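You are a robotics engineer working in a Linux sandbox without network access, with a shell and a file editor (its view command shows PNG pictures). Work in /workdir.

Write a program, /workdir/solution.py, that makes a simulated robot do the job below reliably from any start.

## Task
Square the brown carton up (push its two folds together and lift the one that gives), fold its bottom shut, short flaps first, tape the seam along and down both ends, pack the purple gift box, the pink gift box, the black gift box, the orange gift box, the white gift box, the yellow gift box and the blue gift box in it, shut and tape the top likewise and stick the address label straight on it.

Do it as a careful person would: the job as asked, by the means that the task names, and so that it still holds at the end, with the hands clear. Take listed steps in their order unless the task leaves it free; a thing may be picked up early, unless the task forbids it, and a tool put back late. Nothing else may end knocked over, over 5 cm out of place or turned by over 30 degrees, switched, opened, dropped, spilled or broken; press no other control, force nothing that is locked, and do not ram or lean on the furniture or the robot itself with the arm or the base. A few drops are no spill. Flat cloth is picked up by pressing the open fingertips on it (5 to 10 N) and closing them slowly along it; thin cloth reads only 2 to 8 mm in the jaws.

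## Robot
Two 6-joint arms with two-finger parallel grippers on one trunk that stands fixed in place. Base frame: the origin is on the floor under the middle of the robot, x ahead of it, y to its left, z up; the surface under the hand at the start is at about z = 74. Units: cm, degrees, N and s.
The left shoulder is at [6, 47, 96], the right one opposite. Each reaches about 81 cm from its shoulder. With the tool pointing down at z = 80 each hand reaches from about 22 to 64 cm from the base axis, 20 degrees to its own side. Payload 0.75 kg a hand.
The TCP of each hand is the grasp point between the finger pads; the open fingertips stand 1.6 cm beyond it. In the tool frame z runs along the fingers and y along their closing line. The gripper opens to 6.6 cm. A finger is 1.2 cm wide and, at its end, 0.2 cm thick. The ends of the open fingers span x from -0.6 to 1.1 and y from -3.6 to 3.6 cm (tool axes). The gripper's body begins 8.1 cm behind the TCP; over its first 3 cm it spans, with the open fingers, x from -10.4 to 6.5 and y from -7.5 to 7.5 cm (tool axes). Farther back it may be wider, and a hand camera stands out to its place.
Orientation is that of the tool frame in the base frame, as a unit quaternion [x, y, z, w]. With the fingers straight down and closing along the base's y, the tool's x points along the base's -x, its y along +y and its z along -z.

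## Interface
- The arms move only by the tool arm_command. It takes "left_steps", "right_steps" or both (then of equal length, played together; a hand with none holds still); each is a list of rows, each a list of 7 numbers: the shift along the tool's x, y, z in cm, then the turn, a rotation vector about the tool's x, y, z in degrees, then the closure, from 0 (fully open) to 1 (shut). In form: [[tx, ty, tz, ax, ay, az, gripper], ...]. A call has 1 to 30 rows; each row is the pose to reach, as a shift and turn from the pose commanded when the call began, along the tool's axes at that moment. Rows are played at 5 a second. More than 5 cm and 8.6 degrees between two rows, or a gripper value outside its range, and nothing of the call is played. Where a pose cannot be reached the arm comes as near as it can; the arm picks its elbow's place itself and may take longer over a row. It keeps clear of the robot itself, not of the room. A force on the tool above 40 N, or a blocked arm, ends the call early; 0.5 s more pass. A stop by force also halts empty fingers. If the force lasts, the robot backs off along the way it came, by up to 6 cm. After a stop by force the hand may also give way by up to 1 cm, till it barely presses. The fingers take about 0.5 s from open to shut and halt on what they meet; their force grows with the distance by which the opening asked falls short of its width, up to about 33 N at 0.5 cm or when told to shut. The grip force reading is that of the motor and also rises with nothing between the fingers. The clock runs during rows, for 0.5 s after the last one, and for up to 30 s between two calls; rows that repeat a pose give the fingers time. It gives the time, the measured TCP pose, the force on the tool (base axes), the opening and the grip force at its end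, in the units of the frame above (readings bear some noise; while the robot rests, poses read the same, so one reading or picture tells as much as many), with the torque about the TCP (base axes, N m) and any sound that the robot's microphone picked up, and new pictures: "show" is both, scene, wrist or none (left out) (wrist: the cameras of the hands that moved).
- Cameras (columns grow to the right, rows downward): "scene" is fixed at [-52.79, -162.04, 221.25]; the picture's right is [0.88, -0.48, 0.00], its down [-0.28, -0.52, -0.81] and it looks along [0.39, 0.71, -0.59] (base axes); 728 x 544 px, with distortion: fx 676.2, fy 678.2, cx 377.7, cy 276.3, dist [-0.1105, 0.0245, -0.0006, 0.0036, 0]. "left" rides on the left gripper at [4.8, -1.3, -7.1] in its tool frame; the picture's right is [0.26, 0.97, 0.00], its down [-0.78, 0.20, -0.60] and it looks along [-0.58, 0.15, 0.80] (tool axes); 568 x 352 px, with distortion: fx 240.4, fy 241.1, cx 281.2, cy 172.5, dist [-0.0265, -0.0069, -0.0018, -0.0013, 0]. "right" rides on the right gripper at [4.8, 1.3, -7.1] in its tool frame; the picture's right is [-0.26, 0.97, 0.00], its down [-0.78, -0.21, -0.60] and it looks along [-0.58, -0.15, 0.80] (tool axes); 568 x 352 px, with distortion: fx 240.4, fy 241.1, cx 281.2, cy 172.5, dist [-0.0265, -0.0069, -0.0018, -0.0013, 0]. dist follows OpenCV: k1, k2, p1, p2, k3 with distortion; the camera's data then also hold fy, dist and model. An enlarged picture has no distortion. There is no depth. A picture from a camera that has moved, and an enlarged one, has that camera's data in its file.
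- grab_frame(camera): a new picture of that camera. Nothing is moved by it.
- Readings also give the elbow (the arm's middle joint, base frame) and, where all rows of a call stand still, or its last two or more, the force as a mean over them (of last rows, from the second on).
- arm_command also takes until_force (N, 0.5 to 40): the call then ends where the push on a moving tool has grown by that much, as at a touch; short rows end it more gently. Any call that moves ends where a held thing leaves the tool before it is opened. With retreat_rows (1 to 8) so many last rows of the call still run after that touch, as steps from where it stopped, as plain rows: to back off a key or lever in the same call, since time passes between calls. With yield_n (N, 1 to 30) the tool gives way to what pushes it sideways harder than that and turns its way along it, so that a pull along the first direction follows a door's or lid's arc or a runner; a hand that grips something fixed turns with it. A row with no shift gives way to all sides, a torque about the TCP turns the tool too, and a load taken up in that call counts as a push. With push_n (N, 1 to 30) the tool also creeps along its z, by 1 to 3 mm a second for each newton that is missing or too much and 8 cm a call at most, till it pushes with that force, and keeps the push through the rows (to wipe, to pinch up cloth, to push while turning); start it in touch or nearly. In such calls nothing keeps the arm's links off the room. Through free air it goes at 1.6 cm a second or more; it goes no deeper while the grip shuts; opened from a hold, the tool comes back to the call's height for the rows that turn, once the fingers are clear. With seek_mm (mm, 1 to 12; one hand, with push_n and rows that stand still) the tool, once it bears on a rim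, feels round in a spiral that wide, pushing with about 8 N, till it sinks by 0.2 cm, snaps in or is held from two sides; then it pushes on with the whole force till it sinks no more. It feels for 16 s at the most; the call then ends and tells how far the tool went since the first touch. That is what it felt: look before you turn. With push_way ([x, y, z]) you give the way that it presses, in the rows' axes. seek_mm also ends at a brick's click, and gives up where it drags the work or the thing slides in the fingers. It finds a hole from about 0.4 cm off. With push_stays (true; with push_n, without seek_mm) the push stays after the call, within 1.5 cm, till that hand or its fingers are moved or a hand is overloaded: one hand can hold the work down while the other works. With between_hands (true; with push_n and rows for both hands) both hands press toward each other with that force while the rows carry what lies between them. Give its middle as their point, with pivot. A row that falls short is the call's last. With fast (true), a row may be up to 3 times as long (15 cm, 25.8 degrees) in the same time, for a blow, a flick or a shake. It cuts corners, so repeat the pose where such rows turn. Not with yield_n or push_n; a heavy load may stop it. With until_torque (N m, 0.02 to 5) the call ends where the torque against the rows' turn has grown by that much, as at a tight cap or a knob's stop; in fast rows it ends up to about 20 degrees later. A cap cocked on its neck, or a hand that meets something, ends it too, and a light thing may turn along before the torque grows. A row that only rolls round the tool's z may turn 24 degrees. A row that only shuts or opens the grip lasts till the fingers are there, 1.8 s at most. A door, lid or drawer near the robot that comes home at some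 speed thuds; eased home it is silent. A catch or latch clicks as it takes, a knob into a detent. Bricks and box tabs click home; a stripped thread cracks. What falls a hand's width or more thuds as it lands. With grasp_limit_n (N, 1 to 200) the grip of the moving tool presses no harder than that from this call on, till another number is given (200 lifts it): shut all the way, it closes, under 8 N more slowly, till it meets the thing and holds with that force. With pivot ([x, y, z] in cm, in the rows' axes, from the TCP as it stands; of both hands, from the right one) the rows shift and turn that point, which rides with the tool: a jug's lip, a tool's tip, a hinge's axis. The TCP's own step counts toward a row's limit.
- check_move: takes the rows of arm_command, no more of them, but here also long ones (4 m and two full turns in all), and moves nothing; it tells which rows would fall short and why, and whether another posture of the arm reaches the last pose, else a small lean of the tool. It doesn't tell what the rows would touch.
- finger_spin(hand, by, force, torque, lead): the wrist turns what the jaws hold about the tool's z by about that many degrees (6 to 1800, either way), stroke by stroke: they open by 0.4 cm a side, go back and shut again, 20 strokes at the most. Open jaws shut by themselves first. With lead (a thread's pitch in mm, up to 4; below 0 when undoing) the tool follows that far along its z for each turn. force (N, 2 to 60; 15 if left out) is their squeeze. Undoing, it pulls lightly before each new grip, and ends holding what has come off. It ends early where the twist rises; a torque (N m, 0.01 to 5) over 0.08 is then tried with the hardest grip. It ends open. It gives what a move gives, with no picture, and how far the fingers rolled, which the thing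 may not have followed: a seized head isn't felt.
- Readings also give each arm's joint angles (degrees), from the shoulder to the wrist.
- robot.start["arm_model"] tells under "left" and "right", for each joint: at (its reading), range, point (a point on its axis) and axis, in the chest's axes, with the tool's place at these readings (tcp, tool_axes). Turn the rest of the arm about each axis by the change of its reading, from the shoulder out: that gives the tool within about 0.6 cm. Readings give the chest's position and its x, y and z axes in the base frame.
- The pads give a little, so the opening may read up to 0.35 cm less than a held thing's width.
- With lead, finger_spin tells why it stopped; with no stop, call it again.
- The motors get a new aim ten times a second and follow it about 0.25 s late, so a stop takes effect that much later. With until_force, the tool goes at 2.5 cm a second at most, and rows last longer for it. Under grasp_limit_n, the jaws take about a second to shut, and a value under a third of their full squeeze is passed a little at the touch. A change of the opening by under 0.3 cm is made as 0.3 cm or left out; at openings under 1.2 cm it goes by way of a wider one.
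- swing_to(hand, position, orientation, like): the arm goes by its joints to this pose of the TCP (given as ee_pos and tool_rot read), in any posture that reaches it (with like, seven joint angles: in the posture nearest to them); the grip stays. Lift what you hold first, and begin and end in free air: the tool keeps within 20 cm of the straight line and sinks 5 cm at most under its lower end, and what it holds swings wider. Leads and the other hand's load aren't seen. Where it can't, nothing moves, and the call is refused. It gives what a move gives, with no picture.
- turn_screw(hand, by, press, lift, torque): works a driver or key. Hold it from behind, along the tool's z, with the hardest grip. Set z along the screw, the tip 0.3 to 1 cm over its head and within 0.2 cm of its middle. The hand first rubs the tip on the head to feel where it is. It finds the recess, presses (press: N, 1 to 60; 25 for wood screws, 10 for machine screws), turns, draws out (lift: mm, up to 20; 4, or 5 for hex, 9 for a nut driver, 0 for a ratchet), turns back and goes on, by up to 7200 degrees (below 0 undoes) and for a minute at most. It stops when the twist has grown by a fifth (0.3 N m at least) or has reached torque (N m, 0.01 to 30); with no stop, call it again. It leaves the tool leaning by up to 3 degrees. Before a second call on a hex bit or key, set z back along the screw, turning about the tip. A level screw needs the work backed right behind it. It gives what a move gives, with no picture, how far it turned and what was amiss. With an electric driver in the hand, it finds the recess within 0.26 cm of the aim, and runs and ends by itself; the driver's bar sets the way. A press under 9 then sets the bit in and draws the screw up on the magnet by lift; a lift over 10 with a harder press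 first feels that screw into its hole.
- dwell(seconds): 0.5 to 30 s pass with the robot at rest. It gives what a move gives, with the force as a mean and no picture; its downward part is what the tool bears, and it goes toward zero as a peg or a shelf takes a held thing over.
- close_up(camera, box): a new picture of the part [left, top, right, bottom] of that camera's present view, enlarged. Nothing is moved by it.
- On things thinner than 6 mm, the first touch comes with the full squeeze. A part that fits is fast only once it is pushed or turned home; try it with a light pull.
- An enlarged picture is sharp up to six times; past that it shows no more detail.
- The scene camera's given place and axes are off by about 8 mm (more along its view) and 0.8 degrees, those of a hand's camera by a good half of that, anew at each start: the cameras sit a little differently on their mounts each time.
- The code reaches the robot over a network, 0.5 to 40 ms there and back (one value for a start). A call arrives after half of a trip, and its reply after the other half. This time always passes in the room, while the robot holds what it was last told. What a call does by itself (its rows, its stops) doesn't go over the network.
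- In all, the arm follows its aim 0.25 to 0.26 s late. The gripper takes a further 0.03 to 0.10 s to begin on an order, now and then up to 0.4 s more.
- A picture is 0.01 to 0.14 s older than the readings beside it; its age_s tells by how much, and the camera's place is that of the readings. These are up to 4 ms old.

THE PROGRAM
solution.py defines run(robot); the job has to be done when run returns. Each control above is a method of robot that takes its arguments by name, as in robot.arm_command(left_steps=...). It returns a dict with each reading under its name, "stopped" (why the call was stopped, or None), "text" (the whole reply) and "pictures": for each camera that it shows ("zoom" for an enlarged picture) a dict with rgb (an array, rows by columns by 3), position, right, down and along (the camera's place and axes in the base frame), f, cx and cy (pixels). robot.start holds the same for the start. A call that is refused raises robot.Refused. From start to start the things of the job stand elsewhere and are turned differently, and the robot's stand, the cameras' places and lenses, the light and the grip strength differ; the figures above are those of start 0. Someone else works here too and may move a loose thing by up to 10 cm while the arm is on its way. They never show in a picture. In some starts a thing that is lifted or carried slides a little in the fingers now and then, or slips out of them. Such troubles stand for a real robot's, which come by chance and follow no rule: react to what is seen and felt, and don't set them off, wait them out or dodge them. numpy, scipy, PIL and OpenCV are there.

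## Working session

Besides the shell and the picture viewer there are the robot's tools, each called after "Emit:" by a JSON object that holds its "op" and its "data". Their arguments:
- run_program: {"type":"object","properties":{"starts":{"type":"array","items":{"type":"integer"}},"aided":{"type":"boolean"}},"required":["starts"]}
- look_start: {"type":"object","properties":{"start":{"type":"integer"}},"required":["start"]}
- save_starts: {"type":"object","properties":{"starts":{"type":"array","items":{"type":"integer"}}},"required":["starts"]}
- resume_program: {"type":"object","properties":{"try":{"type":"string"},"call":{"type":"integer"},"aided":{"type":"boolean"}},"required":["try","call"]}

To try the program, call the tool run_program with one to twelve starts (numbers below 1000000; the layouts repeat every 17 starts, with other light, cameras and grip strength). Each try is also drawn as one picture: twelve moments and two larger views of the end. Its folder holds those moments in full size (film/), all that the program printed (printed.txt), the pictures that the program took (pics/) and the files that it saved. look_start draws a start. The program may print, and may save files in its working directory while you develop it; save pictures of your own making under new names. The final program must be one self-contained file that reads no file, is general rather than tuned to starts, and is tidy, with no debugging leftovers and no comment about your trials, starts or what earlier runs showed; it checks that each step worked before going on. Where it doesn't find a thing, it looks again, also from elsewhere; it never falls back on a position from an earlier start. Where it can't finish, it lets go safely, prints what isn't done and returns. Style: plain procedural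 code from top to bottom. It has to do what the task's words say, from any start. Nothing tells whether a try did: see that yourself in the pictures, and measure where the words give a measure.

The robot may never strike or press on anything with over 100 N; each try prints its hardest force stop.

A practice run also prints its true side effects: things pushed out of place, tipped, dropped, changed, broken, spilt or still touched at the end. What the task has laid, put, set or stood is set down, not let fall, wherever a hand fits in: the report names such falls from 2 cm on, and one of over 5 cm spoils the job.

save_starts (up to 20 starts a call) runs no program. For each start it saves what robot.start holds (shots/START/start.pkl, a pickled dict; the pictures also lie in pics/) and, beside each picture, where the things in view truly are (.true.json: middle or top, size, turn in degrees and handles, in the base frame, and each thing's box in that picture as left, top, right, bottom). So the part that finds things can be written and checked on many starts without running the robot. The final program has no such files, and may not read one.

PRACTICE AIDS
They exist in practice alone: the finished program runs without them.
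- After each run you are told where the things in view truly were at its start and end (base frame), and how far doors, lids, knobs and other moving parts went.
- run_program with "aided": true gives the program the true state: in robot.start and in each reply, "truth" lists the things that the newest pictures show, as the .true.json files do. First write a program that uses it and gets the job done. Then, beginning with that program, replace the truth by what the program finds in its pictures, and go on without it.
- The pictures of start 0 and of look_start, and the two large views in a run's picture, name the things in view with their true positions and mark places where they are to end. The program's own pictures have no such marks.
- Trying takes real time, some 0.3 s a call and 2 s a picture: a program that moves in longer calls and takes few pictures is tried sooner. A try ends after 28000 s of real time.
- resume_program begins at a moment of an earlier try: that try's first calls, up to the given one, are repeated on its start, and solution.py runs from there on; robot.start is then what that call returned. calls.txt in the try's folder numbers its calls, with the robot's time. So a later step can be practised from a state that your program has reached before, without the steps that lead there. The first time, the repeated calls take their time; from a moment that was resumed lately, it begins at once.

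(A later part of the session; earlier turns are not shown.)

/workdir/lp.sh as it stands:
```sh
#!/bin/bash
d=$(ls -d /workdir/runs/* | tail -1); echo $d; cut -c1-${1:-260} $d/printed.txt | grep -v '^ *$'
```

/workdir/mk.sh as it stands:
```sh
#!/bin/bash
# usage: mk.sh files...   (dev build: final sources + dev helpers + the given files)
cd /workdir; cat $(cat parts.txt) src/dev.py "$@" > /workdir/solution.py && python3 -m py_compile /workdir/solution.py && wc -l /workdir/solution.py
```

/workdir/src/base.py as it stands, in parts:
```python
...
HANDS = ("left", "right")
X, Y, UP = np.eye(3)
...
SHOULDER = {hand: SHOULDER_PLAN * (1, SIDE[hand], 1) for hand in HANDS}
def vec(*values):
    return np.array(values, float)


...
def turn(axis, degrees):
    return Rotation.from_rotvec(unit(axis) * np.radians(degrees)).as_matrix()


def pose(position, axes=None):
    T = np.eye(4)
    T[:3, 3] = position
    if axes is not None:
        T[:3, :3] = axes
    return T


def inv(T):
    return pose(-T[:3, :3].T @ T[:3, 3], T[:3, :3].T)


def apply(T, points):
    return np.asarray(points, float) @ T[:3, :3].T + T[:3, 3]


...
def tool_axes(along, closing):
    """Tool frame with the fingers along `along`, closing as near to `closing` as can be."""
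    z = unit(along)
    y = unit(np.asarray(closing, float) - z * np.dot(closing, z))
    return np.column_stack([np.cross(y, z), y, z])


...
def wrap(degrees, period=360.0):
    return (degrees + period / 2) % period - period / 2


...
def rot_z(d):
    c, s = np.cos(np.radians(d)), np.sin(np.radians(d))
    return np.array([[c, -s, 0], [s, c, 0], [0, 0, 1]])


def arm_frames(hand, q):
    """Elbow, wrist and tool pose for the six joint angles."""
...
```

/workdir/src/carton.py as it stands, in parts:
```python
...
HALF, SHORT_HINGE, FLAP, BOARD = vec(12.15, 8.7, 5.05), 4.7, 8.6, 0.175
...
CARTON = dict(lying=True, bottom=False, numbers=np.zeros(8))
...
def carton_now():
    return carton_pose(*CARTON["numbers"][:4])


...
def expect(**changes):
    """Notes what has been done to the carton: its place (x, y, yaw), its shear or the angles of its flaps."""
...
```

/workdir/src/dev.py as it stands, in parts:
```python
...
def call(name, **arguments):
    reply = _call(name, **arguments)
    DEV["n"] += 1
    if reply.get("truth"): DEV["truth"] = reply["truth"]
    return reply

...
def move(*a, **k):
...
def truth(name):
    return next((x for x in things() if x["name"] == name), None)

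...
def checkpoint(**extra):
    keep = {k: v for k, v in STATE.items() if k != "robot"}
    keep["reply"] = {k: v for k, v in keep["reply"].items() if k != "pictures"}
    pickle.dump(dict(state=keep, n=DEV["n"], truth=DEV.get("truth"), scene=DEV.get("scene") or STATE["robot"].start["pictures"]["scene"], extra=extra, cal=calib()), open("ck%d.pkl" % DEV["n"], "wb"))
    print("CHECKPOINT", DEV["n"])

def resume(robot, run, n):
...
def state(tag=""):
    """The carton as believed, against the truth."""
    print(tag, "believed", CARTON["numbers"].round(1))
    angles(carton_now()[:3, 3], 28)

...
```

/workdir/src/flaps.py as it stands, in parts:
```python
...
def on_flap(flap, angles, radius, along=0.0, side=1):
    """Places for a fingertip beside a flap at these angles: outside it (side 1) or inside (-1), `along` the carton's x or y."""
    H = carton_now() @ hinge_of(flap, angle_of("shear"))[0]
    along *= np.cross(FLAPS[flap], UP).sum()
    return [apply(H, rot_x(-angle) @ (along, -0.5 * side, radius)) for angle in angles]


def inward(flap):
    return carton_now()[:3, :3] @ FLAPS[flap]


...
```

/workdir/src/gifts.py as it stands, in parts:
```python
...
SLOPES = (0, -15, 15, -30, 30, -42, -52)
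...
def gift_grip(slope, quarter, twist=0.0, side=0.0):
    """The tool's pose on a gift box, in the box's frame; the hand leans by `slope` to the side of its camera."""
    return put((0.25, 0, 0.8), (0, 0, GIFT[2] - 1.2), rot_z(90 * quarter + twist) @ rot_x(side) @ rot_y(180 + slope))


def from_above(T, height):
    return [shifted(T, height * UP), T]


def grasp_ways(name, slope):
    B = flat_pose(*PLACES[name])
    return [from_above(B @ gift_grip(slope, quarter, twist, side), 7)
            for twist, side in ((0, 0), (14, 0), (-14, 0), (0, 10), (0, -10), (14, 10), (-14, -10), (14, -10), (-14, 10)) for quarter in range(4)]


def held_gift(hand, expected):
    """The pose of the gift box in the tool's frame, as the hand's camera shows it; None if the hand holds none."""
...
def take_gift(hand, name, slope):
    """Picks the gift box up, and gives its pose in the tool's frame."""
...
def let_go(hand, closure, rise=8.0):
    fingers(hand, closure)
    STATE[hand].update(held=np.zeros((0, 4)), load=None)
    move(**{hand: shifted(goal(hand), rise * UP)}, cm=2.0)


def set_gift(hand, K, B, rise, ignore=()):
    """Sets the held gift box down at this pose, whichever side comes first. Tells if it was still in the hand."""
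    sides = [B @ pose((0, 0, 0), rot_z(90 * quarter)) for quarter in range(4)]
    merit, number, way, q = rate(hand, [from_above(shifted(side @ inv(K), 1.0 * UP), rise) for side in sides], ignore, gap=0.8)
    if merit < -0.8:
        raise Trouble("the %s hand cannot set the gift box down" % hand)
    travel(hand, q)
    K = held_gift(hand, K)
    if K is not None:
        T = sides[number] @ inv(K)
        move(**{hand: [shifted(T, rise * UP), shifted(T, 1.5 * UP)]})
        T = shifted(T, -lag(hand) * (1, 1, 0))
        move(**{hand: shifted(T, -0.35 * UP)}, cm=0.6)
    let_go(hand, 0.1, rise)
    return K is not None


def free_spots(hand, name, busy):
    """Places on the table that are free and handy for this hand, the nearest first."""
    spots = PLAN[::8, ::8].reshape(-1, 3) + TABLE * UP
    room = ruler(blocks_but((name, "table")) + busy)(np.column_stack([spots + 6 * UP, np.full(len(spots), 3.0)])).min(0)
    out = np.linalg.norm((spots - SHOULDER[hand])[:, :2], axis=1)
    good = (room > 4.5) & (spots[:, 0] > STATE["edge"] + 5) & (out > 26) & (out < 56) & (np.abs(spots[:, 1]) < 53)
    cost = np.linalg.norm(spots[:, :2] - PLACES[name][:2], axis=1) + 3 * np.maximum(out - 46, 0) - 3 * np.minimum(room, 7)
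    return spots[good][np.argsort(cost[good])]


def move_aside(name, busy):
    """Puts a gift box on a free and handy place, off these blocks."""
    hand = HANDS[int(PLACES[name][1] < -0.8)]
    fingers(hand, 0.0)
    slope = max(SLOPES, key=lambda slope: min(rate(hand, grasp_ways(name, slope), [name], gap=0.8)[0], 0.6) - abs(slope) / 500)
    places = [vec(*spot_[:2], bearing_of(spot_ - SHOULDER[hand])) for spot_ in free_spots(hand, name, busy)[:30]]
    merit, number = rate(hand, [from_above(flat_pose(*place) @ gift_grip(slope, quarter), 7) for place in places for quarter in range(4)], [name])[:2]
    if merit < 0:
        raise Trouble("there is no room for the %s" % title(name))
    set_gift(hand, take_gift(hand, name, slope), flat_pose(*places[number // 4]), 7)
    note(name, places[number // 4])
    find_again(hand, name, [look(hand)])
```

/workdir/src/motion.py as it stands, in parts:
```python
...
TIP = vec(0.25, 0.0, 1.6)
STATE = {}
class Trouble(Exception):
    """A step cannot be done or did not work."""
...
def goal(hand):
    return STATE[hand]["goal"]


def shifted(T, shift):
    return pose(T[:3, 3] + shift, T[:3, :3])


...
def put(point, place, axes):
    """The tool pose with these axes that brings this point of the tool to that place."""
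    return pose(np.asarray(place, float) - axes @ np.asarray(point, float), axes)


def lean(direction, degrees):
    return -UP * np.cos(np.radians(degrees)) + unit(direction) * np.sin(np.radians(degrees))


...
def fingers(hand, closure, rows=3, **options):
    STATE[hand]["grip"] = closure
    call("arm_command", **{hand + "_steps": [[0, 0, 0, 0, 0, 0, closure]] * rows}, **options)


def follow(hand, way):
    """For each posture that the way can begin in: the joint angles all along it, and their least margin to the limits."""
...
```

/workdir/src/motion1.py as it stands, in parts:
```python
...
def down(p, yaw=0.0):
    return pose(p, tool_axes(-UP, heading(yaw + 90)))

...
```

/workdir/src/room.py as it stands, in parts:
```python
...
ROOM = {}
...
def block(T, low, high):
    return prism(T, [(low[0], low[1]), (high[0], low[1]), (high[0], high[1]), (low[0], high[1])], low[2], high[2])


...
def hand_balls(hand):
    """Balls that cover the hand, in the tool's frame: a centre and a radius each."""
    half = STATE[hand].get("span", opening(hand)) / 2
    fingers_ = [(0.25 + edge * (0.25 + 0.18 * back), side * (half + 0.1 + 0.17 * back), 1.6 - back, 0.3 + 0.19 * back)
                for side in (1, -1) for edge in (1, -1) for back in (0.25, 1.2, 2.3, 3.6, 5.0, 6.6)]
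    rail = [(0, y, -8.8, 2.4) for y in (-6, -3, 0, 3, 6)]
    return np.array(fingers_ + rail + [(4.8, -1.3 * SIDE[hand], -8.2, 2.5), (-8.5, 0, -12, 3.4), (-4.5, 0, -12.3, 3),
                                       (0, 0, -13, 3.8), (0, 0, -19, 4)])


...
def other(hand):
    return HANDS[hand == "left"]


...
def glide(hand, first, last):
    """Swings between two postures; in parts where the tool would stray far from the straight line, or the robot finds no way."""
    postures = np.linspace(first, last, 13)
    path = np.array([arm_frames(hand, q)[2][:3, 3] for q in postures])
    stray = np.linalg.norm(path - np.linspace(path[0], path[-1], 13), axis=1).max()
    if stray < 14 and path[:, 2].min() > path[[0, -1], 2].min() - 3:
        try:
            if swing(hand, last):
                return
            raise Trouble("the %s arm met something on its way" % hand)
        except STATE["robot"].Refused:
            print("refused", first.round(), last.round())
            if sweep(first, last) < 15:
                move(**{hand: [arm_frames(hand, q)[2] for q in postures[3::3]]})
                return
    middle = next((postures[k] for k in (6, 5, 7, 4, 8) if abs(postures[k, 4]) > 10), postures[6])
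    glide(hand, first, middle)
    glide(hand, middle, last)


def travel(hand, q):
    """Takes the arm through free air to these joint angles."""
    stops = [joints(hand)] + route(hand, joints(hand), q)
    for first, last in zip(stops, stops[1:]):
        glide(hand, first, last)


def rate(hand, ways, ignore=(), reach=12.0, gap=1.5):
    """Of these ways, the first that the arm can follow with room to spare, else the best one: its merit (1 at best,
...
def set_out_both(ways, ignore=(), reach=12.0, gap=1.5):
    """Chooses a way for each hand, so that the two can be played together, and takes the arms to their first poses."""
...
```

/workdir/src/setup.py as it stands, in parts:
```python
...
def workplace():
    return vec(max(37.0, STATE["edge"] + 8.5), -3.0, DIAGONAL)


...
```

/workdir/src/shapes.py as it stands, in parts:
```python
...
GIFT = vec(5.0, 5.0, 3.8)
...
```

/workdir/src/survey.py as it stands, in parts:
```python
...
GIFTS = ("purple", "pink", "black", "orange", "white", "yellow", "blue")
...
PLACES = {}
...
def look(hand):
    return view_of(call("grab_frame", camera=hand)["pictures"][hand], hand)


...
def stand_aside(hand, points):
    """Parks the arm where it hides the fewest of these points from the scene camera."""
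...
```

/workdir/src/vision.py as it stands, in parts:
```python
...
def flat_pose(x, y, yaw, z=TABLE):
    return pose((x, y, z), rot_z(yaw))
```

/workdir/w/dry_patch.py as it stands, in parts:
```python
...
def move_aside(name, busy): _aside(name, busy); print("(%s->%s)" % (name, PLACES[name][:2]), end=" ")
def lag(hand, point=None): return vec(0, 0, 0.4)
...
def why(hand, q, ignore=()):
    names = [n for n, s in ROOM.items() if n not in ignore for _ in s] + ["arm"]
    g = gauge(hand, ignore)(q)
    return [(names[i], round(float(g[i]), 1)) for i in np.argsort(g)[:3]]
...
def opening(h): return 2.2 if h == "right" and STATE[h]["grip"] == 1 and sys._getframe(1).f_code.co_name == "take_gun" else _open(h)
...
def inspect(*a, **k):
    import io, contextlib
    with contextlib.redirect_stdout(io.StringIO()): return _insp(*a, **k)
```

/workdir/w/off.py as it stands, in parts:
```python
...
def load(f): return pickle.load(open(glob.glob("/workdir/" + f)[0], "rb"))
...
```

Emit:
{"op": "resume_program", "data": {"try": "084_start15", "call": 225, "aided": true}}

```text
start 15: the program ran to its end; ended at 445 s after 54 calls; force stops 0; side effects: none; picture: runs/086_start15/film.png
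truly, at the start (base frame, cm): purple gift box middle [44.2, 43.7, 75.9], turned 147.0 degrees; brown carton inside top [36.7, 9.8, 82.8], turned -62.0 degrees; pink gift box middle [31.4, 39.9, 75.9], turned -76.0 degrees; black gift box middle [35.4, 30.9, 75.9], turned 38.0 degrees; orange gift box middle [43.5, 31.7, 75.9], turned -176.0 degrees; white gift box middle [56.0, -49.5, 75.9], turned 161.0 degrees; yellow gift box middle [36.6, -50.0, 75.9], turned 69.0 degrees; blue gift box middle [75.6, -32.7, 75.9], turned -15.0 degrees; address label middle [61.0, 25.5, 81.5], turned -52.0 degrees; brown carton left bottom flap middle [31.1, 10.8, 74.9], turned to 0.0 degrees (shut 90.0, open 0.0); brown carton left wall middle [39.0, 14.9, 74.9], turned to 2.0 degrees (shut 90.0, open 0.0); brown carton front bottom flap middle [32.3, 7.5, 74.2], turned to 0.0 degrees (shut 90.0, open 0.0); brown carton left top flap middle [47.0, 19.1, 74.9], turned to 0.0 degrees (shut 90.0, open 0.0); brown carton back bottom flap middle [40.2, -7.6, 75.2], turned to 0.0 degrees (shut 90.0, open 0.0); brown carton front top flap middle [49.0, 16.2, 74.2], turned to 0.0 degrees (shut 90.0, open 0.0); brown carton right bottom flap middle [42.2, -10.5, 74.5], turned to -0.0 degrees (shut 90.0, open 0.0)
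truly, at the end (base frame, cm): brown carton middle [43.1, 2.6, 79.2], turned -50.0 degrees; purple gift box middle [44.2, 43.7, 75.9], turned 147.0 degrees; pink gift box middle [31.4, 39.9, 75.9], turned -76.0 degrees; black gift box middle [51.4, 51.8, 75.9], turned 6.0 degrees; orange gift box middle [35.4, 51.8, 75.9], turned -170.0 degrees; white gift box middle [56.0, -49.5, 75.9], turned 161.0 degrees; yellow gift box middle [36.6, -50.0, 75.9], turned 69.0 degrees; blue gift box middle [75.6, -32.7, 75.9], turned -15.0 degrees; address label middle [61.0, 25.5, 81.5], turned -52.0 degrees; brown carton left top flap middle [28.7, 6.0, 88.2], turned to -0.0 degrees (shut 90.0, open 0.0); brown carton back top flap middle [30.3, -9.1, 88.6], turned to 0.9 degrees (shut 90.0, open 0.0); brown carton front top flap middle [43.1, 2.6, 88.6], turned to -0.1 degrees (shut 90.0, open 0.0); brown carton left wall middle [28.7, 6.0, 79.2], turned to 87.7 degrees (shut 90.0, open 0.0); brown carton right top flap middle [44.6, -12.5, 88.2], turned to 0.0 degrees (shut 90.0, open 0.0); brown carton back wall middle [30.3, -9.1, 79.2], turned to 92.3 degrees (shut 90.0, open 0.0); brown carton right wall middle [44.6, -12.5, 79.2], turned to 87.7 degrees (shut 90.0, open 0.0)
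truly, parts that move: brown carton left bottom flap turns from 90 (shut) to 0 (open) degrees: 0 at the start, 0 to 97.9 on the way, 95.7 at the end; brown carton left wall turns from 90 (shut) to 0 (open) degrees: 2 at the start, 2 to 87.7 on the way, 87.7 at the end; brown carton front bottom flap turns from 90 (shut) to 0 (open) degrees: 0 at the start, 0 to 90.4 on the way, 90.4 at the end; brown carton left top flap turns from 90 (shut) to 0 (open) degrees: 0 at the start, 0 to 0 on the way, -0 at the end; brown carton back bottom flap turns from 90 (shut) to 0 (open) degrees: 0 at the start, 0 to 90.4 on the way, 90.4 at the end; brown carton front top flap turns from 90 (shut) to 0 (open) degrees: 0 at the start, -4.4 to 1 on the way, -0.1 at the end; brown carton right bottom flap turns from 90 (shut) to 0 (open) degrees: -0 at the start, -0 to 98.6 on the way, 97.9 at the end; brown carton back wall turns from 90 (shut) to 0 (open) degrees: 92.3 at the start, 92.3 to 92.3 on the way, 92.3 at the end
.] [ 23.   8. 105.  64. -12. -42.]
[ 45.45 -30.41 -14.4 ] {'name': 'red tape gun', 'centre': [45.0, -30.4, 76.9], 'size': [30.7, 12.5, 5.8], 'yaw': -15.0, 'tilt': 0, 'foot_top_z': [74.0, 79.8], 'handles': [[35.5, -29.6, 76.9]]}
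CHECKPOINT 237
inspect [ 36.5  -2.5 -47.2   1.3  88.7  87.3  97.4  98.8] [np.float64(0.54)]
tape [0.5  0.5  0.5  0.52 0.51 0.53 0.52 0.52 0.   0.   0.45 0.48]
tape [0.5  0.5  0.5  0.52 0.51 0.53 0.52 0.52 0.46 0.38 0.45 0.48]
True
CHECKPOINT 245
inspect [ 41.2  -3.3 -90.1  -1.1   0.6   2.2  -1.3  -1.4] [np.float64(0.73), np.float64(0.16)]
tipped believed [ 41.2  -3.3 -90.1  -1.1   0.6   2.2  -1.3  -1.4]
    261 C ([40.7, -2.9, 91.5], -90.0, 180); fB 90; fT 1; lB 97; lT 0; lW 87; rT 0; rW 87
CHECKPOINT 261
inspect [ 37.1  -3.1 -50.1  -2.8   1.7  -0.6   0.8  -1. ] [np.float64(0.75), np.float64(0.2)]
stood believed [ 37.1  -3.1 -50.1  -2.8   1.7  -0.6   0.8  -1. ]
    277 C ([43.1, 2.6, 79.2], -50.0, 90); bT 0; bW 92; fT 0; lT 0; lW 87; rT 0; rW 87
CHECKPOINT 277
```

```bash
cd /workdir; ./lp.sh | head -5; cat w/e39.py; python3 - <<'E'
import json,pickle
for s in range(17):
    st=pickle.load(open('/workdir/shots/%d/start.pkl'%s,'rb'))
    import glob
    T={}
    for f in glob.glob('/workdir/shots/%d/pics/*.true.json'%s):
        j=json.load(open(f)); 
        for t in (j['things'] if isinstance(j,dict) else j): T[t['name']]=t
    print(s,' '.join('%s(%d,%d)'%(n[:2],*T[n]['centre'][:2]) for n in [c+' gift box' for c in ("purple","pink","black","orange","white","yellow","blue")] if n in T), [(n[:9],[round(v) for v in t['centre'][:2]],t['yaw']) for n,t in T.items() if 'label' in n or 'gun' in n][:2])
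E
```

```text
/workdir/runs/086_start15
gun [149.3   1.1   1.2  -1.6  -6.8] [0.24 0.05 0.06 0.41 0.11] 0.68
refused [ 12.   8.  86.  51.  46. -40.] [ 31.   8. 119.  74. -54. -44.]
refused [ 12.   8.  86.  51.  46. -40.] [ 23.   8. 105.  64. -12. -42.]
[ 45.45 -30.41 -14.4 ] {'name': 'red tape gun', 'centre': [45.0, -30.4, 76.9], 'size': [30.7, 12.5, 5.8], 'yaw': -15.0, 'tilt': 0, 'foot_top_z': [74.0, 79.8], 'handles': [[35.5, -29.6, 76.9]]}

def arc(C, n, angles_, r, along=0.0, side=1):
    """Tip places on a flap; n inward (carton axes); side=+1 pushes from outside, -1 from inside."""
    half, z = (12.15, 4.7) if n[0] else (8.7, 5.05)
    hinge = apply(C, vec(0, 0, z) - half * n + along * np.abs(n[[1, 0, 2]])); n = C[:3, :3] @ n
    return [hinge + r * (UP * np.cos(a) + n * np.sin(a)) + 0.5 * side * (UP * np.sin(a) - n * np.cos(a)) for a in np.radians(angles_)]

def trial(robot):
    resume(robot, 66, 226)
    C = pose((35.1, -2.9, 79.23), rot_z(-56)); X, Y = vec(1, 0, 0), vec(0, 1, 0); x, y = C[:3, 0], C[:3, 1]
    W = {}
    A = np.arange(25, -86, -10)
    for h in HANDS:
        s = SIDE[h]
        def way(flip):
            w = [put(TIP, p, tool_axes(unit(lean(-s * y, 8) + 0.2 * x * (h == "left")), flip * x)) for p in arc(C, -s * Y, A, 6.5, -3.0, -1)]
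            return [shifted(w[0], 7 * UP)] + w
        W[h], q = choose(h, [way(1), way(-1)]); STATE[h]["grip"] = 1.0
    for h in HANDS:
        W[h] = [shifted(T, 0) for T in W[h]]
    move(left=shifted(goal("left"), 8 * UP + 12 * y))
    # one after the other into the opening
    for h in HANDS:
        q = best_posture(h, W[h])[0]; swing(h, shifted(W[h][3], 7 * UP), q)
    L, R = W["left"], W["right"]
    move(left=L[2:], right=R[2:], cm=1.0); show("left"); show("right"); angles(C[:3, 3], 28)
    move(left=shifted(L[-1], 16 * UP), right=shifted(R[-1], 16 * UP)); angles(C[:3, 3], 28)
    checkpoint()
    A = np.arange(-20, 171, 10)
    for h in HANDS:
        s = SIDE[h]; n = s * x
        R0 = tool_axes(-UP, turn(UP, 45 * s) @ -x)
        w = [put(TIP, p, turn(np.cross(n, UP), np.interp(a, [0, 90, 165], [30, 20, -12 if h == "right" else 20])) @ R0) for a, p in zip(A, arc(C, s * X, np.minimum(A, 170 if h == "right" else 100), 6.0 if h == "right" else 5.0, 4.0))]
        W[h], q = choose(h, [[shifted(w[0], 8 * UP)] + w]); swing(h, W[h][0], q)
    L, R = W["left"], W["right"]
    move(left=L[1:], right=R[1:], cm=1.0); show("left"); show("right"); angles(C[:3, 3], 28); call("dwell", seconds=10)
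    move(right=R[11:][::-1] + [shifted(R[11], UP * 12 + x * 5)]); angles(C[:3, 3], 28)
    checkpoint()
    A = np.arange(-70, 101, 10)
    def way(flip):
        w = [put(TIP, p, tool_axes(lean(y, 46), flip * x)) for p in arc(C, Y, A, 6.5, -1.0)]
        return [shifted(w[0], -5 * y + 10 * UP), shifted(w[0], -5 * y)] + w
    R, q = choose("right", [way(-1), way(1)]); swing("right", shifted(R[0], 6 * UP), q)
    for a, b in ((0, 8), (8, 13), (13, 20)):
        move(right=R[a:b], cm=1.2); show("right"); angles(C[:3, 3], 28)
    checkpoint()
0 pu(23,26) pi(35,21) bl(25,36) or(33,44) wh(57,-38) ye(51,-47) bl(41,-46) [('address l', [48, 31], -94.0), ('label fee', [51, 31], -94.0)]
1 pu(39,37) pi(30,45) bl(40,18) or(39,26) wh(36,-53) ye(46,-52) bl(65,-34) [('address l', [58, 26], -123.0), ('red tape ', [41, -40], 7.0)]
2 pu(31,29) pi(31,37) bl(55,19) or(27,49) wh(31,-44) ye(57,-18) bl(53,-41) [('address l', [45, 35], -102.0), ('label fee', [47, 34], -102.0)]
3 pu(29,28) pi(43,35) bl(47,26) or(38,45) wh(40,-47) ye(50,-52) bl(66,-32) [('address l', [56, 31], -90.0), ('label fee', [59, 31], -90.0)]
4 pu(34,19) pi(53,35) bl(50,21) or(42,23) wh(42,-54) ye(56,-57) bl(68,-55) [('address l', [61, 26], -90.0)]
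5 pu(26,20) pi(24,28) bl(58,0) or(38,39) wh(43,-51) ye(32,-56) bl(55,-55) [('address l', [51, 26], -90.0)]
6 pu(32,23) pi(33,36) bl(45,20) or(41,36) wh(66,-52) ye(50,-59) bl(47,-50) [('address l', [56, 26], -90.0), ('red tape ', [46, -38], 2.0)]
7 pu(26,29) pi(28,42) bl(42,24) or(38,36) wh(46,-51) ye(57,-51) bl(37,-51) [('address l', [57, 27], -67.0), ('red tape ', [46, -33], 30.0)]
8 pu(31,24) pi(30,40) bl(39,22) or(41,42) wh(44,-48) ye(40,-56) bl(73,-49) [('address l', [65, 25], -71.0)]
9 pu(29,25) pi(25,41) bl(37,23) or(35,36) wh(36,-48) ye(48,-55) bl(27,-50) [('address l', [49, 25], -53.0)]
10 pu(40,28) pi(32,34) bl(33,18) or(61,5) wh(69,-52) ye(52,-52) bl(73,-38) [('address l', [59, 28], -77.0), ('red tape ', [43, -34], -6.0)]
11 pu(38,48) pi(26,36) bl(54,16) or(37,36) wh(36,-45) ye(72,-36) bl(65,-26) [('address l', [51, 35], -83.0), ('label fee', [53, 35], -83.0)]
12 pu(25,24) pi(43,41) bl(54,21) or(27,44) wh(28,-44) ye(57,-46) bl(34,-53) [('address l', [46, 31], -90.0), ('red tape ', [36, -33], 2.0)]
13 pu(32,39) pi(49,48) bl(41,31) or(26,31) wh(37,-37) ye(53,-1) bl(61,-40) [('address l', [54, 33], -81.0), ('label fee', [57, 33], -81.0)]
14 pu(57,40) pi(43,30) bl(35,38) or(43,44) wh(33,-46) ye(46,-47) bl(57,-45) [('address l', [62, 25], -79.0)]
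15 pu(44,43) pi(31,39) bl(35,30) or(43,31) wh(56,-49) ye(36,-50) bl(75,-32) [('address l', [61, 26], -52.0)]
16 pu(33,35) pi(23,7) bl(44,51) or(29,48) wh(72,-32) ye(51,-40) bl(61,-37) [('address l', [62, 31], -97.0)]
```

View /workdir/runs/086_start15/film.png

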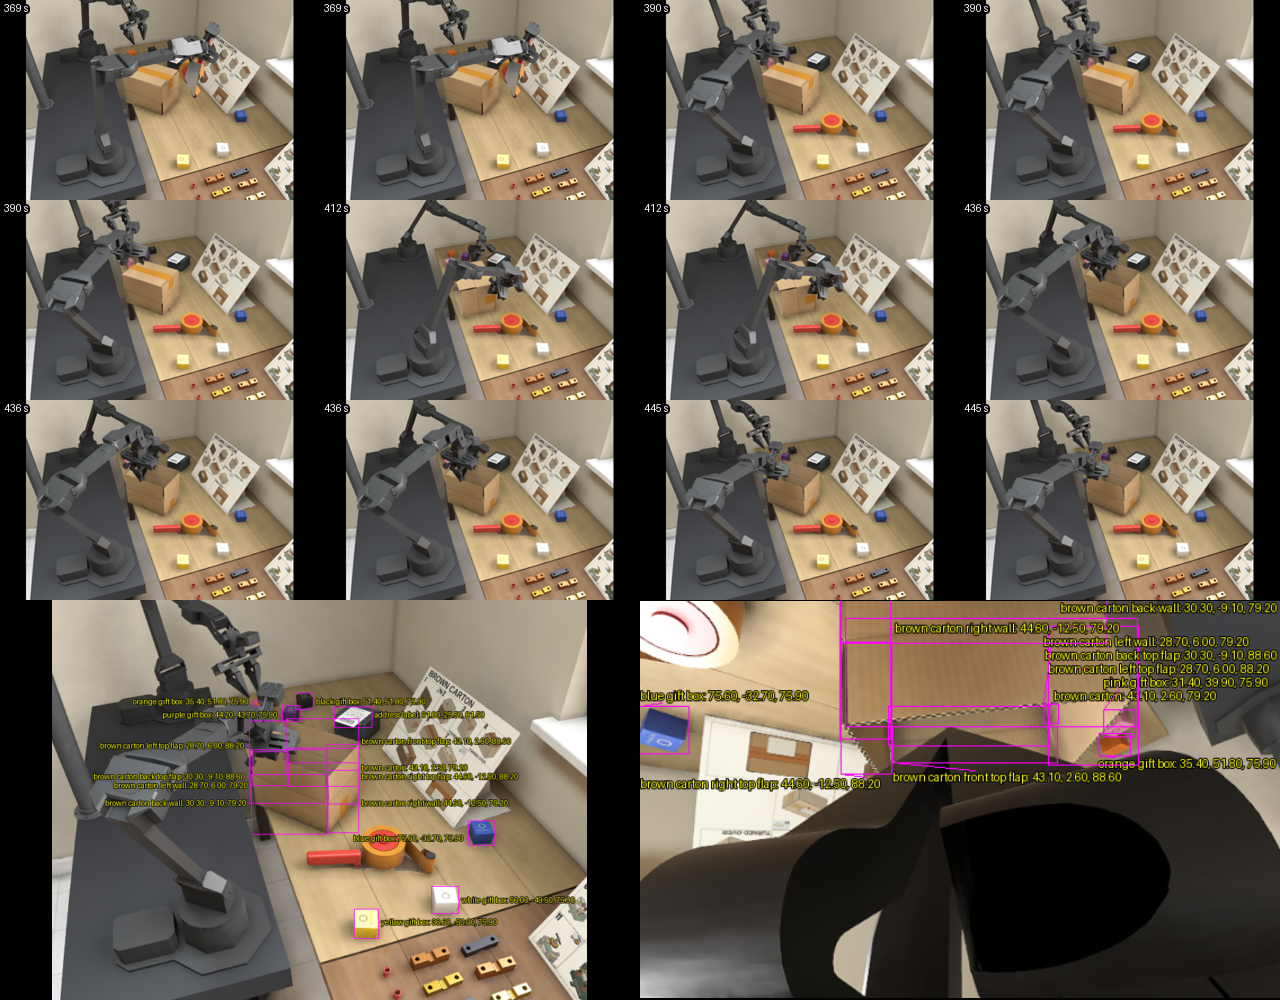

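```bash
cd /workdir; grep -n '"span"' src/*.py | grep -v motion[01]; python3 - <<'E'
p='src/room.py'; s=open(p).read()
s=s.replace('half = STATE[hand].get("span", opening(hand)) / 2','half = opening(hand) / 2').replace('            print("refused", first.round(), last.round())\n','')
s=s.replace("rail = [(0, y, -8.8, 2.4) for y in (-6, -3, 0, 3, 6)]","rail = [(0, y, -8.8, 2.4) for y in (-5.6, -2.8, 0, 2.8, 5.6)]")
open(p,'w').write(s)
p='src/gifts.py'; s=open(p).read()
old=s[s.index('def set_gift('):s.index('def free_spots(')]
new='''def ways_down(hand, T):
    return [from_above(shifted(T, UP), 6)]


def setting_ways(hand, K, B, approach):
    """The ways to set a gift box down at B, whichever side comes first; each ends 1 cm above."""
    return [way for quarter in range(4) for way in approach(hand, B @ pose((0, 0, 0), rot_z(90 * quarter)) @ inv(K))]


def set_gift(hand, K, B, approach):
    """Sets the held gift box down at this pose. Tells if it stayed in the hand till then."""
    merit, _, way, q = rate(hand, setting_ways(hand, K, B, approach), gap=0.8)
    print("set", round(merit, 2), (inv(B) @ way[-1])[:3, 1:3].T.round(1).tolist())
    if merit < -1.2:
        raise Trouble("the %s hand cannot set the gift box down" % hand)
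    travel(hand, q)
    seen = held_gift(hand, K)
    if seen is not None:
        way = [T @ K @ inv(seen) for T in way]
        if move(**{hand: way}, cm=1.5):
            T = shifted(way[-1], -lag(hand).clip(-0.5, 0.5) * (1, 1, 0))
            move(**{hand: shifted(T, -1.35 * UP)}, cm=0.6)
        seen = seen if opening(hand) > 3.2 else None
        let_go(hand, 0.1, 3.5)
        move(**{hand: [T for T in way[::-1] if T[2, 3] > goal(hand)[2, 3]]})
    STATE[hand]["held"] = np.zeros((0, 4))
    return seen is not None


'''
s=s.replace(old,new).replace("flat_pose(*places[number // 4]), 7)","flat_pose(*places[number // 4]), ways_down)")
open(p,'w').write(s)
E
cat > src/pack.py <<'E'


# ---------------------------------------------------------------- packing

# Places in the carton, and the layer. They leave room for the right short flap to swing down.
BERTHS = ((-4.6, 3.2, 0), (-4.6, -3.2, 0), (2.0, 3.2, 0), (2.0, -3.2, 0), (-5.2, 3.2, 1), (-5.2, -3.2, 1), (0.4, 0.0, 1))
FLOOR = 3 * BOARD - HALF[2]


def splay_ways(flap):
    """A shut hand bends a long flap outward from inside."""
    ways = []
    for slope, slant, flip in [(slope, slant, flip) for slope in (8, 14) for slant in (0, 0.2, 0.35) for flip in (1, -1)]:
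        axes = tool_axes(lean(inward(flap), slope) + slant * inward("lefthand"), flip * inward("lefthand"))
        way = [put(TIP, place, axes) for place in on_flap(flap, np.linspace(22, -85, 12), 6.5, -3.0, -1)]
        ways.append([shifted(way[0], 5 * UP)] + way + [shifted(way[-1], 13 * UP)])
    return ways


def splay_long_flaps():
    """Bends both long flaps outward at once, to make room for the hands."""
    for hand in HANDS:
        fingers(hand, 1.0)
    left, right = set_out_both(dict(left=splay_ways("far"), right=splay_ways("near")), ("walls", "near", "far"), gap=0.8)
    move(left[1:-1], right[1:-1], cm=1.0)
    call("dwell", seconds=4)
    move(left[-1], right[-1])
    expect(near=-42, far=-42)
    inspect(near=(-70, 10), far=(-70, 10))


def ways_in(hand, T):
    """Ways from over the open carton down to this pose in it, which slide toward the left end at the last."""
    C, ways = carton_now(), []
    beside = shifted(T, 1.5 * C[:3, 0])
    for tilt in (0, 14, 28):
        top = pose(C[:3, 3] + 18 * UP, turn(np.cross(UP, SHOULDER[hand] - C[:3, 3]), tilt) @ T[:3, :3])
        middle = pose((*(0.6 * beside[:2, 3] + 0.4 * C[:2, 3]), max(T[2, 3] + 7, C[2, 3] + 9)), T[:3, :3])
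        ways.append([top, middle, shifted(beside, 5 * UP), shifted(beside, UP), shifted(T, UP)])
    return ways


def berth_pose(name):
    x, y, layer = BERTHS[GIFTS.index(name)]
    return carton_now() @ pose((x, y, FLOOR + layer * GIFT[2]))


def packing_grip(name):
    """The hand and the slope that suit both the gift box's place and its berth best, after their merit."""
    hand = HANDS[int(PLACES[name][1] < -0.8)]
    fingers(hand, 0.2)
    stand_aside(other(hand), carton_now()[None, :3, 3])
    setting = lambda slope: rate(hand, setting_ways(hand, inv(gift_grip(slope, 0)), berth_pose(name), ways_in), gap=0.8)[0]
    merits = [(min(rate(hand, grasp_ways(name, slope), [name], gap=0.8)[0], 0.5) + min(setting(slope), 0.3) - abs(slope) / 300, hand, slope) for slope in SLOPES[:5]]
    print(name, hand, [(round(rate(hand, grasp_ways(name, slope), [name], gap=0.8)[0], 1), round(setting(slope), 1)) for slope in SLOPES[:5]])
    return max(merits)


def pack(name):
    merit, hand, slope = packing_grip(name)
    if merit < 0:
        move_aside(name, [])
        merit, hand, slope = packing_grip(name)
    set_gift(hand, take_gift(hand, name, slope), berth_pose(name), ways_in)
    ROOM[name] = [block(berth_pose(name), GIFT * (-0.5, -0.5, 0), GIFT * (0.5, 0.5, 1))]
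    return hand
E
echo "$(cat parts.txt) src/pack.py" > parts.txt
cat >> w/dry_patch.py <<'E'
def upright():
    PLACES.pop("carton"); ROOM.pop("carton"); CARTON.update(lying=False, bottom=True); expect(place=workplace())
    for h in HANDS: STATE[h]["q"] = q = vec(10, -25, 105, 0, 95, 0); STATE[h]["goal"] = STATE[h]["aim"] = arm_frames(h, q)[2]
E
./mk.sh; OMP_NUM_THREADS=1 python3 w/dry.py '
from_ck(86,277); DEV["tell"]=1; splay_long_flaps(); print(joints("left").round(), joints("right").round())
for n in GIFTS: pack(n)' 15 | sed 's/np.float64//g'
```

```text
src/room.py:35:    half = STATE[hand].get("span", opening(hand)) / 2
1999 /workdir/solution.py
start 15    pair [(3, (1.0)), (6, (1.0))]
[ 57. -13. 117.   1.  41.  -2.] [ 52. -24. 127.   2.  42.  -4.]
purple left [((1.0), (-0.3)), ((1.0), (-0.8)), ((1.0), (-0.9)), ((1.0), (-0.9)), ((1.0), (-3.4))]
   [take_gift left merit 0.98 #0 q [  4  18 110   0  52  62]]
set -0.31 [[0.0, 1.0, 0.0], [0.0, -0.0, -1.0]]
pink left [((1.0), (-0.3)), ((1.0), (-0.9)), ((1.0), (-0.9)), ((1.0), (-0.8)), ((1.0), (-4.1))]
   [take_gift left merit 0.98 #0 q [ 15   0 136   0  44  29]]
set -0.31 [[0.0, 1.0, 0.0], [0.0, -0.0, -1.0]]
black left [((1.0), (-0.4)), ((1.0), (-0.5)), ((1.0), (-1.4)), ((1.0), (-1.3)), ((1.0), (-4.1))]
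   [take_gift left merit 0.98 #0 q [-6 30 90  0 60 -7]]
set -0.45 [[-0.0, -1.0, 0.0], [-0.0, 0.0, -1.0]]
TROUBLE the left hand cannot reach [37. -3. 97.] ['pack', 'set_', 'set_gift', 'move', 'move', 'plan_rows', 'next_row']
```

```bash
cd /workdir; cat >> w/dry_patch.py <<'E'
def brief(hand, way, ignore=()):
    out = []
    for postures, margin in follow(hand, way):
        if margin < -20: continue
        k = int(np.argmin([why(hand, q, ignore)[0][1] for q in postures]))
        out.append((round(margin), why(hand, postures[k], ignore)[0], "%d/%d" % (k, len(postures))))
    return max(out, default=None, key=lambda o: min(o[0] / 12, o[1][1] / 0.8))
E
OMP_NUM_THREADS=1 python3 w/dry.py '
from_ck(86,277); splay_long_flaps()
for h in HANDS: fingers(h,0.2); stand_aside(h, carton_now()[None,:3,3])
for n in ("purple","pink","black","orange","white","yellow","blue"):
  h="left" if GIFTS.index(n)<4 else "right"
  for slope in (0,-15,15):
    W=setting_ways(h, inv(gift_grip(slope,0)), berth_pose(n), ways_in)
    print(n,slope,[brief(h,w[1:]) for w in W[::3]])
  ROOM[n] = [block(berth_pose(n), GIFT * (-0.5, -0.5, 0), GIFT * (0.5, 0.5, 1))]
print([(carton_now()[:3,:3].T@w[-1][:3,0]).round(1) for w in W[::3]])' 15 | sed "s/np.float64//g; s/'//g"
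```

```text
start 15 purple 0 [(17, (far, -0.2), 4/6), (-5, (lefthand, 4.0), 0/1), (-5, (far, 4.2), 0/1), (-5, (lefthand, 3.9), 0/1)]
purple -15 [(27, (lefthand, -1.8), 5/6), (15, (lefthand, -0.6), 5/6), None, (18, (far, -2.6), 4/6)]
purple 15 [None, (18, (far, -3.0), 3/6), (2, (lefthand, -2.8), 5/6), (15, (near, -0.7), 4/6)]
pink 0 [(15, (near, -0.2), 4/6), (-5, (lefthand, 3.8), 0/1), (-5, (near, 4.2), 0/1), (-5, (lefthand, 3.8), 0/1)]
pink -15 [(25, (lefthand, -2.1), 5/6), (10, (near, -2.6), 4/6), None, (17, (lefthand, -0.7), 5/6)]
pink 15 [None, (17, (far, -0.7), 4/6), (8, (lefthand, -2.5), 5/6), (9, (near, -3.0), 3/6)]
black 0 [None, None, None, None]
black -15 [(13, (far, -0.4), 4/6), None, None, None]
black 15 [None, None, (1, (lefthand, -1.1), 5/6), None]
orange 0 [None, None, None, None]
orange -15 [(11, (near, -0.4), 4/6), None, None, None]
orange 15 [None, None, (6, (lefthand, -1.4), 5/6), None]
white 0 [(12, (lefthand, -0.2), 4/5), (-5, (lefthand, 4.2), 0/1), (-5, (far, 4.6), 0/1), (-5, (lefthand, 4.2), 0/1)]
white -15 [None, (25, (lefthand, -1.3), 4/5), (16, (walls, 1.0), 3/5), None]
white 15 [(16, (righthand, 0.5), 3/5), None, None, (15, (lefthand, -1.3), 4/5)]
yellow 0 [(-5, (lefthand, 4.2), 0/1), (-5, (lefthand, 4.1), 0/1), (-5, (near, 4.6), 0/1), (-5, (lefthand, 4.1), 0/1)]
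yellow -15 [(23, (lefthand, -2.6), 4/5), (36, (lefthand, -1.6), 4/5), (30, (white, 0.4), 3/5), (11, (lefthand, -1.4), 4/5)]
yellow 15 [(30, (white, 0.4), 3/5), (14, (lefthand, -1.4), 4/5), (22, (lefthand, -2.0), 3/5), (17, (near, -1.8), 3/5)]
blue 0 [(-5, (righthand, 5.3), 0/1), (24, (yellow, -0.2), 4/5), (25, (lefthand, 0.8), 4/5), (8, (yellow, -0.2), 4/5)]
blue -15 [(21, (yellow, 1.6), 4/5), (34, (yellow, -0.3), 4/5), (26, (righthand, 1.0), 2/5), (6, (white, -0.3), 4/5)]
blue 15 [(26, (righthand, -3.4), 4/5), (-5, (far, 4.5), 0/1), (20, (lefthand, -2.9), 4/5), (12, (near, -0.6), 3/5)]
[array([-1. , -0. ,  0.3]), array([-0. , -1. ,  0.3]), array([ 1. , -0. ,  0.3]), array([0. , 1. , 0.3])]
ok 290 calls 1s
```

```bash
cd /workdir; python3 - <<'E'
p='src/gifts.py'; s=open(p).read()
old=s[s.index('def ways_down('):s.index('def free_spots(')]
new='''def ways_down(hand, B):
    return [from_above(shifted(B, UP), 6)]


def setting_ways(hand, K, B, approach):
    """The tool's ways to set a gift box down at B, whichever side comes first; `approach` gives the box's, to 1 cm above."""
    return [[P @ pose((0, 0, 0), rot_z(90 * quarter)) @ inv(K) for P in way] for way in approach(hand, B) for quarter in range(4)]


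def set_gift(hand, K, B, approach):
    """Sets the held gift box down at this pose. Tells if it stayed in the hand till then."""
    merit, number, way, q = rate(hand, setting_ways(hand, K, B, approach), reach=8, gap=0.8)
    print("set", round(merit, 2), number)
    if merit < -1.2:
        raise Trouble("the %s hand cannot set the gift box down" % hand)
    travel(hand, q)
    seen = held_gift(hand, K)
    if seen is not None:
        way = [T @ K @ inv(seen) for T in way]
        if move(**{hand: way}, cm=1.5):
            T = shifted(way[-1], -lag(hand).clip(-0.5, 0.5) * (1, 1, 0))
            move(**{hand: shifted(T, -1.35 * UP)}, cm=0.6)
        seen = seen if opening(hand) > 3.2 else None
        let_go(hand, 0.1, 3.5)
        move(**{hand: [T for T in way[::-1] if T[2, 3] > goal(hand)[2, 3]]})
    STATE[hand]["held"] = np.zeros((0, 4))
    return seen is not None


'''
s=s.replace(old,new)
open(p,'w').write(s)
p='src/pack.py'; s=open(p).read()
old=s[s.index('def ways_in('):s.index('def berth_pose(')]
new='''def ways_in(hand, B):
    """A gift box's ways from over the open carton to B. It leans toward the shoulder, and slides to the left at the last."""
    C = carton_now()
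    axis, beside = np.cross(UP, SHOULDER[hand] - C[:3, 3]), B[:3, 3] + 1.5 * C[:3, 0]
    places = [C[:3, 3] + 14.5 * UP, vec(*(0.6 * beside + 0.4 * C[:3, 3])[:2], C[2, 3] + 6), beside + 4.8 * UP, beside + UP, B[:3, 3] + UP]
    return [[pose(place + 0.05 * tilt * UP, turn(axis, tilt) @ B[:3, :3]) for place, tilt in zip(places, (last + more, last + more / 3, last + more / 5, last, last))]
            for last in (0, 4, 8, 12) for more in (10, 22)]


'''
s=s.replace(old,new).replace("berth_pose(name), ways_in), gap=0.8)","berth_pose(name), ways_in), reach=8, gap=0.8)")
open(p,'w').write(s)
E
./mk.sh; OMP_NUM_THREADS=1 python3 w/dry.py '
from_ck(86,277); DEV["tell"]=0.5; splay_long_flaps(); print(joints("left").round(), joints("right").round())
for n in GIFTS: pack(n)' 15 | sed 's/np.float64//g'
```

```text
1997 /workdir/solution.py
start 15 [ 57. -13. 117.   1.  41.  -2.] [ 52. -24. 127.   2.  42.  -4.]
purple left [((1.0), (-0.3)), ((1.0), (-0.8)), ((1.0), (-0.4)), ((1.0), (-0.9)), ((1.0), (-3.2))]
set -0.31 4
pink left [((1.0), (-0.3)), ((1.0), (-0.9)), ((1.0), (0.1)), ((1.0), (-0.8)), ((1.0), (-3.5))]
set 0.23 20
black left [((1.0), (-0.1)), ((1.0), (0.3)), ((1.0), (0.0)), ((1.0), (0.0)), ((1.0), (-3.3))]
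set 0.48 21
orange left [((1.0), (0.3)), ((1.0), (0.3)), ((1.0), (-0.7)), ((1.0), (0.1)), ((1.0), (-4.1))]
set 0.47 21
white right [((1.0), (0.4)), ((1.0), (1.0)), ((1.0), (0.6)), ((1.0), (1.0)), ((1.0), (-0.7))]
set 0.39 24
yellow right [((1.0), (0.0)), ((1.0), (0.8)), ((1.0), (0.8)), ((1.0), (0.4)), ((1.0), (-0.7))]
set 0.76 12
blue right [(-9.0, (1.0)), (-9.0, (1.0)), (-9.0, (0.1)), (-9.0, (1.0)), (-9.0, (-0.7))]
set 0.98 1
(blue->[ 52. -50.]) blue right [((1.0), (1.0)), ((1.0), (1.0)), ((1.0), (0.1)), ((1.0), (1.0)), ((1.0), (-0.7))]
set 0.55 26
ok 407 calls 19s
```

```bash
cd /workdir; cat >> src/dev.py <<'E'

def gifts_truth(names=GIFTS):
    C = inv(carton_now()); out = []
    for n in names:
        t = truth(n + " gift box")
        if t: out.append("%s %s y%d t%d" % (n[:3], apply(C, t["centre"]).round(1), wrap(t["yaw"] - CARTON["numbers"][2], 90), t.get("tilt", 0)))
    t = truth("brown carton inside")
    print("   in C:", "; ".join(out), t and (apply(C, t["top"]).round(1), t["yaw"]))
E
cat > w/e48.py <<'E'

def trial(robot):
    resume(robot, 86, 277)
    splay_long_flaps(); state("splayed"); checkpoint()
    for n in GIFTS:
        h = pack(n); look(h); gifts_truth(GIFTS[:GIFTS.index(n) + 1])
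        if n == "orange": checkpoint()
    state("packed"); checkpoint()
E
sed -i '/print(name, hand, \[(round/d' src/pack.py; ./mk.sh w/e48.py
```

```text
2012 /workdir/solution.py
```

Emit:
{"op": "resume_program", "data": {"try": "086_start15", "call": 277, "aided": true}}

```text
start 15: the program ran to its end; ended at 695 s after 174 calls; force stops 0; side effects: none; picture: runs/087_start15/film.png
truly, at the start (base frame, cm): purple gift box middle [44.2, 43.7, 75.9], turned 147.0 degrees; brown carton inside top [36.7, 9.8, 82.8], turned -62.0 degrees; pink gift box middle [31.4, 39.9, 75.9], turned -76.0 degrees; black gift box middle [35.4, 30.9, 75.9], turned 38.0 degrees; orange gift box middle [43.5, 31.7, 75.9], turned -176.0 degrees; white gift box middle [56.0, -49.5, 75.9], turned 161.0 degrees; yellow gift box middle [36.6, -50.0, 75.9], turned 69.0 degrees; blue gift box middle [75.6, -32.7, 75.9], turned -15.0 degrees; address label middle [61.0, 25.5, 81.5], turned -52.0 degrees; brown carton left bottom flap middle [31.1, 10.8, 74.9], turned to 0.0 degrees (shut 90.0, open 0.0); brown carton left wall middle [39.0, 14.9, 74.9], turned to 2.0 degrees (shut 90.0, open 0.0); brown carton front bottom flap middle [32.3, 7.5, 74.2], turned to 0.0 degrees (shut 90.0, open 0.0); brown carton left top flap middle [47.0, 19.1, 74.9], turned to 0.0 degrees (shut 90.0, open 0.0); brown carton back bottom flap middle [40.2, -7.6, 75.2], turned to 0.0 degrees (shut 90.0, open 0.0); brown carton front top flap middle [49.0, 16.2, 74.2], turned to 0.0 degrees (shut 90.0, open 0.0); brown carton right bottom flap middle [42.2, -10.5, 74.5], turned to -0.0 degrees (shut 90.0, open 0.0)
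truly, at the end (base frame, cm): brown carton middle [42.7, 2.6, 79.2], turned -50.0 degrees; purple gift box middle [36.2, 3.1, 76.6], turned 40.0 degrees; brown carton inside top [36.0, -3.0, 74.8], turned -50.0 degrees; pink gift box middle [30.3, -1.1, 76.6], turned -135.0 degrees; black gift box middle [40.3, -2.8, 76.5], turned 53.0 degrees; orange gift box middle [35.4, -6.7, 76.5], turned -139.0 degrees; white gift box middle [36.1, 3.3, 80.4], turned 42.0 degrees; yellow gift box middle [30.6, -0.5, 80.4], turned -46.0 degrees; blue gift box middle [36.7, -3.3, 80.2], turned -49.0 degrees; address label middle [61.0, 25.5, 81.5], turned -52.0 degrees; brown carton back top flap middle [27.4, -10.9, 87.4], turned to -45.0 degrees (shut 90.0, open 0.0); brown carton right top flap middle [44.0, -12.6, 88.2], turned to 0.0 degrees (shut 90.0, open 0.0); brown carton left top flap middle [28.5, 6.2, 88.2], turned to -0.0 degrees (shut 90.0, open 0.0); brown carton front top flap middle [45.0, 4.5, 87.4], turned to -43.7 degrees (shut 90.0, open 0.0); brown carton back wall middle [29.8, -9.0, 79.2], turned to 92.3 degrees (shut 90.0, open 0.0); brown carton right wall middle [44.0, -12.6, 79.2], turned to 87.7 degrees (shut 90.0, open 0.0)
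truly, parts that move: brown carton left bottom flap turns from 90 (shut) to 0 (open) degrees: 0 at the start, 0 to 94.2 on the way, 90 at the end; brown carton left wall turns from 90 (shut) to 0 (open) degrees: 2 at the start, 2 to 87.7 on the way, 87.7 at the end; brown carton front bottom flap turns from 90 (shut) to 0 (open) degrees: 0 at the start, 0 to 90.4 on the way, 90.3 at the end; brown carton left top flap turns from 90 (shut) to 0 (open) degrees: 0 at the start, 0 to 0 on the way, -0 at the end; brown carton back bottom flap turns from 90 (shut) to 0 (open) degrees: 0 at the start, 0 to 90.4 on the way, 90.3 at the end; brown carton front top flap turns from 90 (shut) to 0 (open) degrees: 0 at the start, -78.7 to 1 on the way, -43.7 at the end; brown carton right bottom flap turns from 90 (shut) to 0 (open) degrees: -0 at the start, -0 to 98.6 on the way, 90 at the end; brown carton back wall turns from 90 (shut) to 0 (open) degrees: 92.3 at the start, 92.3 to 92.3 on the way, 92.3 at the end
.6] y1 t0; bla [ 1.8  2.6 -2.7] y12 t6; ora [ 1.8 -3.6 -2.7] y0 t5 (array([-0.8, -0.7, -4.4]), -50.0)
CHECKPOINT 365
set 0.9 24
   in C: pur [-5.3  3.  -2.6] y-3 t0; pin [-5.6 -4.  -2.6] y1 t0; bla [ 1.8  2.6 -2.7] y12 t6; ora [ 1.8 -3.6 -2.7] y0 t5; whi [-5.5  2.8  1.2] y0 t0 (array([-0.8, -0.7, -4.4]), -50.0)
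set 0.8 4
   in C: pur [-5.3  3.4 -2.6] y0 t0; pin [-5.6 -3.8 -2.6] y1 t0; bla [ 1.8  2.7 -2.7] y12 t6; ora [ 1.8 -3.6 -2.7] y0 t5; whi [-5.5  3.4  1.2] y1 t0; yel [-5.7 -3.2  1.2] y0 t0 (array([-0.8, -0.7, -4.4]), -50.0)
set 0.97 1
set 0.32 29
   in C: pur [-5.3  3.4 -2.6] y0 t0; pin [-5.9 -3.8 -2.6] y4 t0; bla [ 1.8  2.7 -2.7] y12 t6; ora [ 1.7 -3.5 -2.7] y0 t5; whi [-5.5  3.4  1.2] y1 t0; yel [-6.2 -3.2  1.2] y3 t0; blu [-0.1 -0.4  1. ] y0 t5 (array([-0.8, -0.7, -4.4]), -50.0)
packed believed [ 37.   -3.1 -49.9  -2.7 -45.1 -40.9   0.5  -0.8]
    450 C ([42.7, 2.6, 79.2], -50.0, 90); bT -45; bW 92; fT -43; i ([36.0, -3.0, 74.8], -50.0, None); lT 0; rT 0; rW 87
CHECKPOINT 450
```

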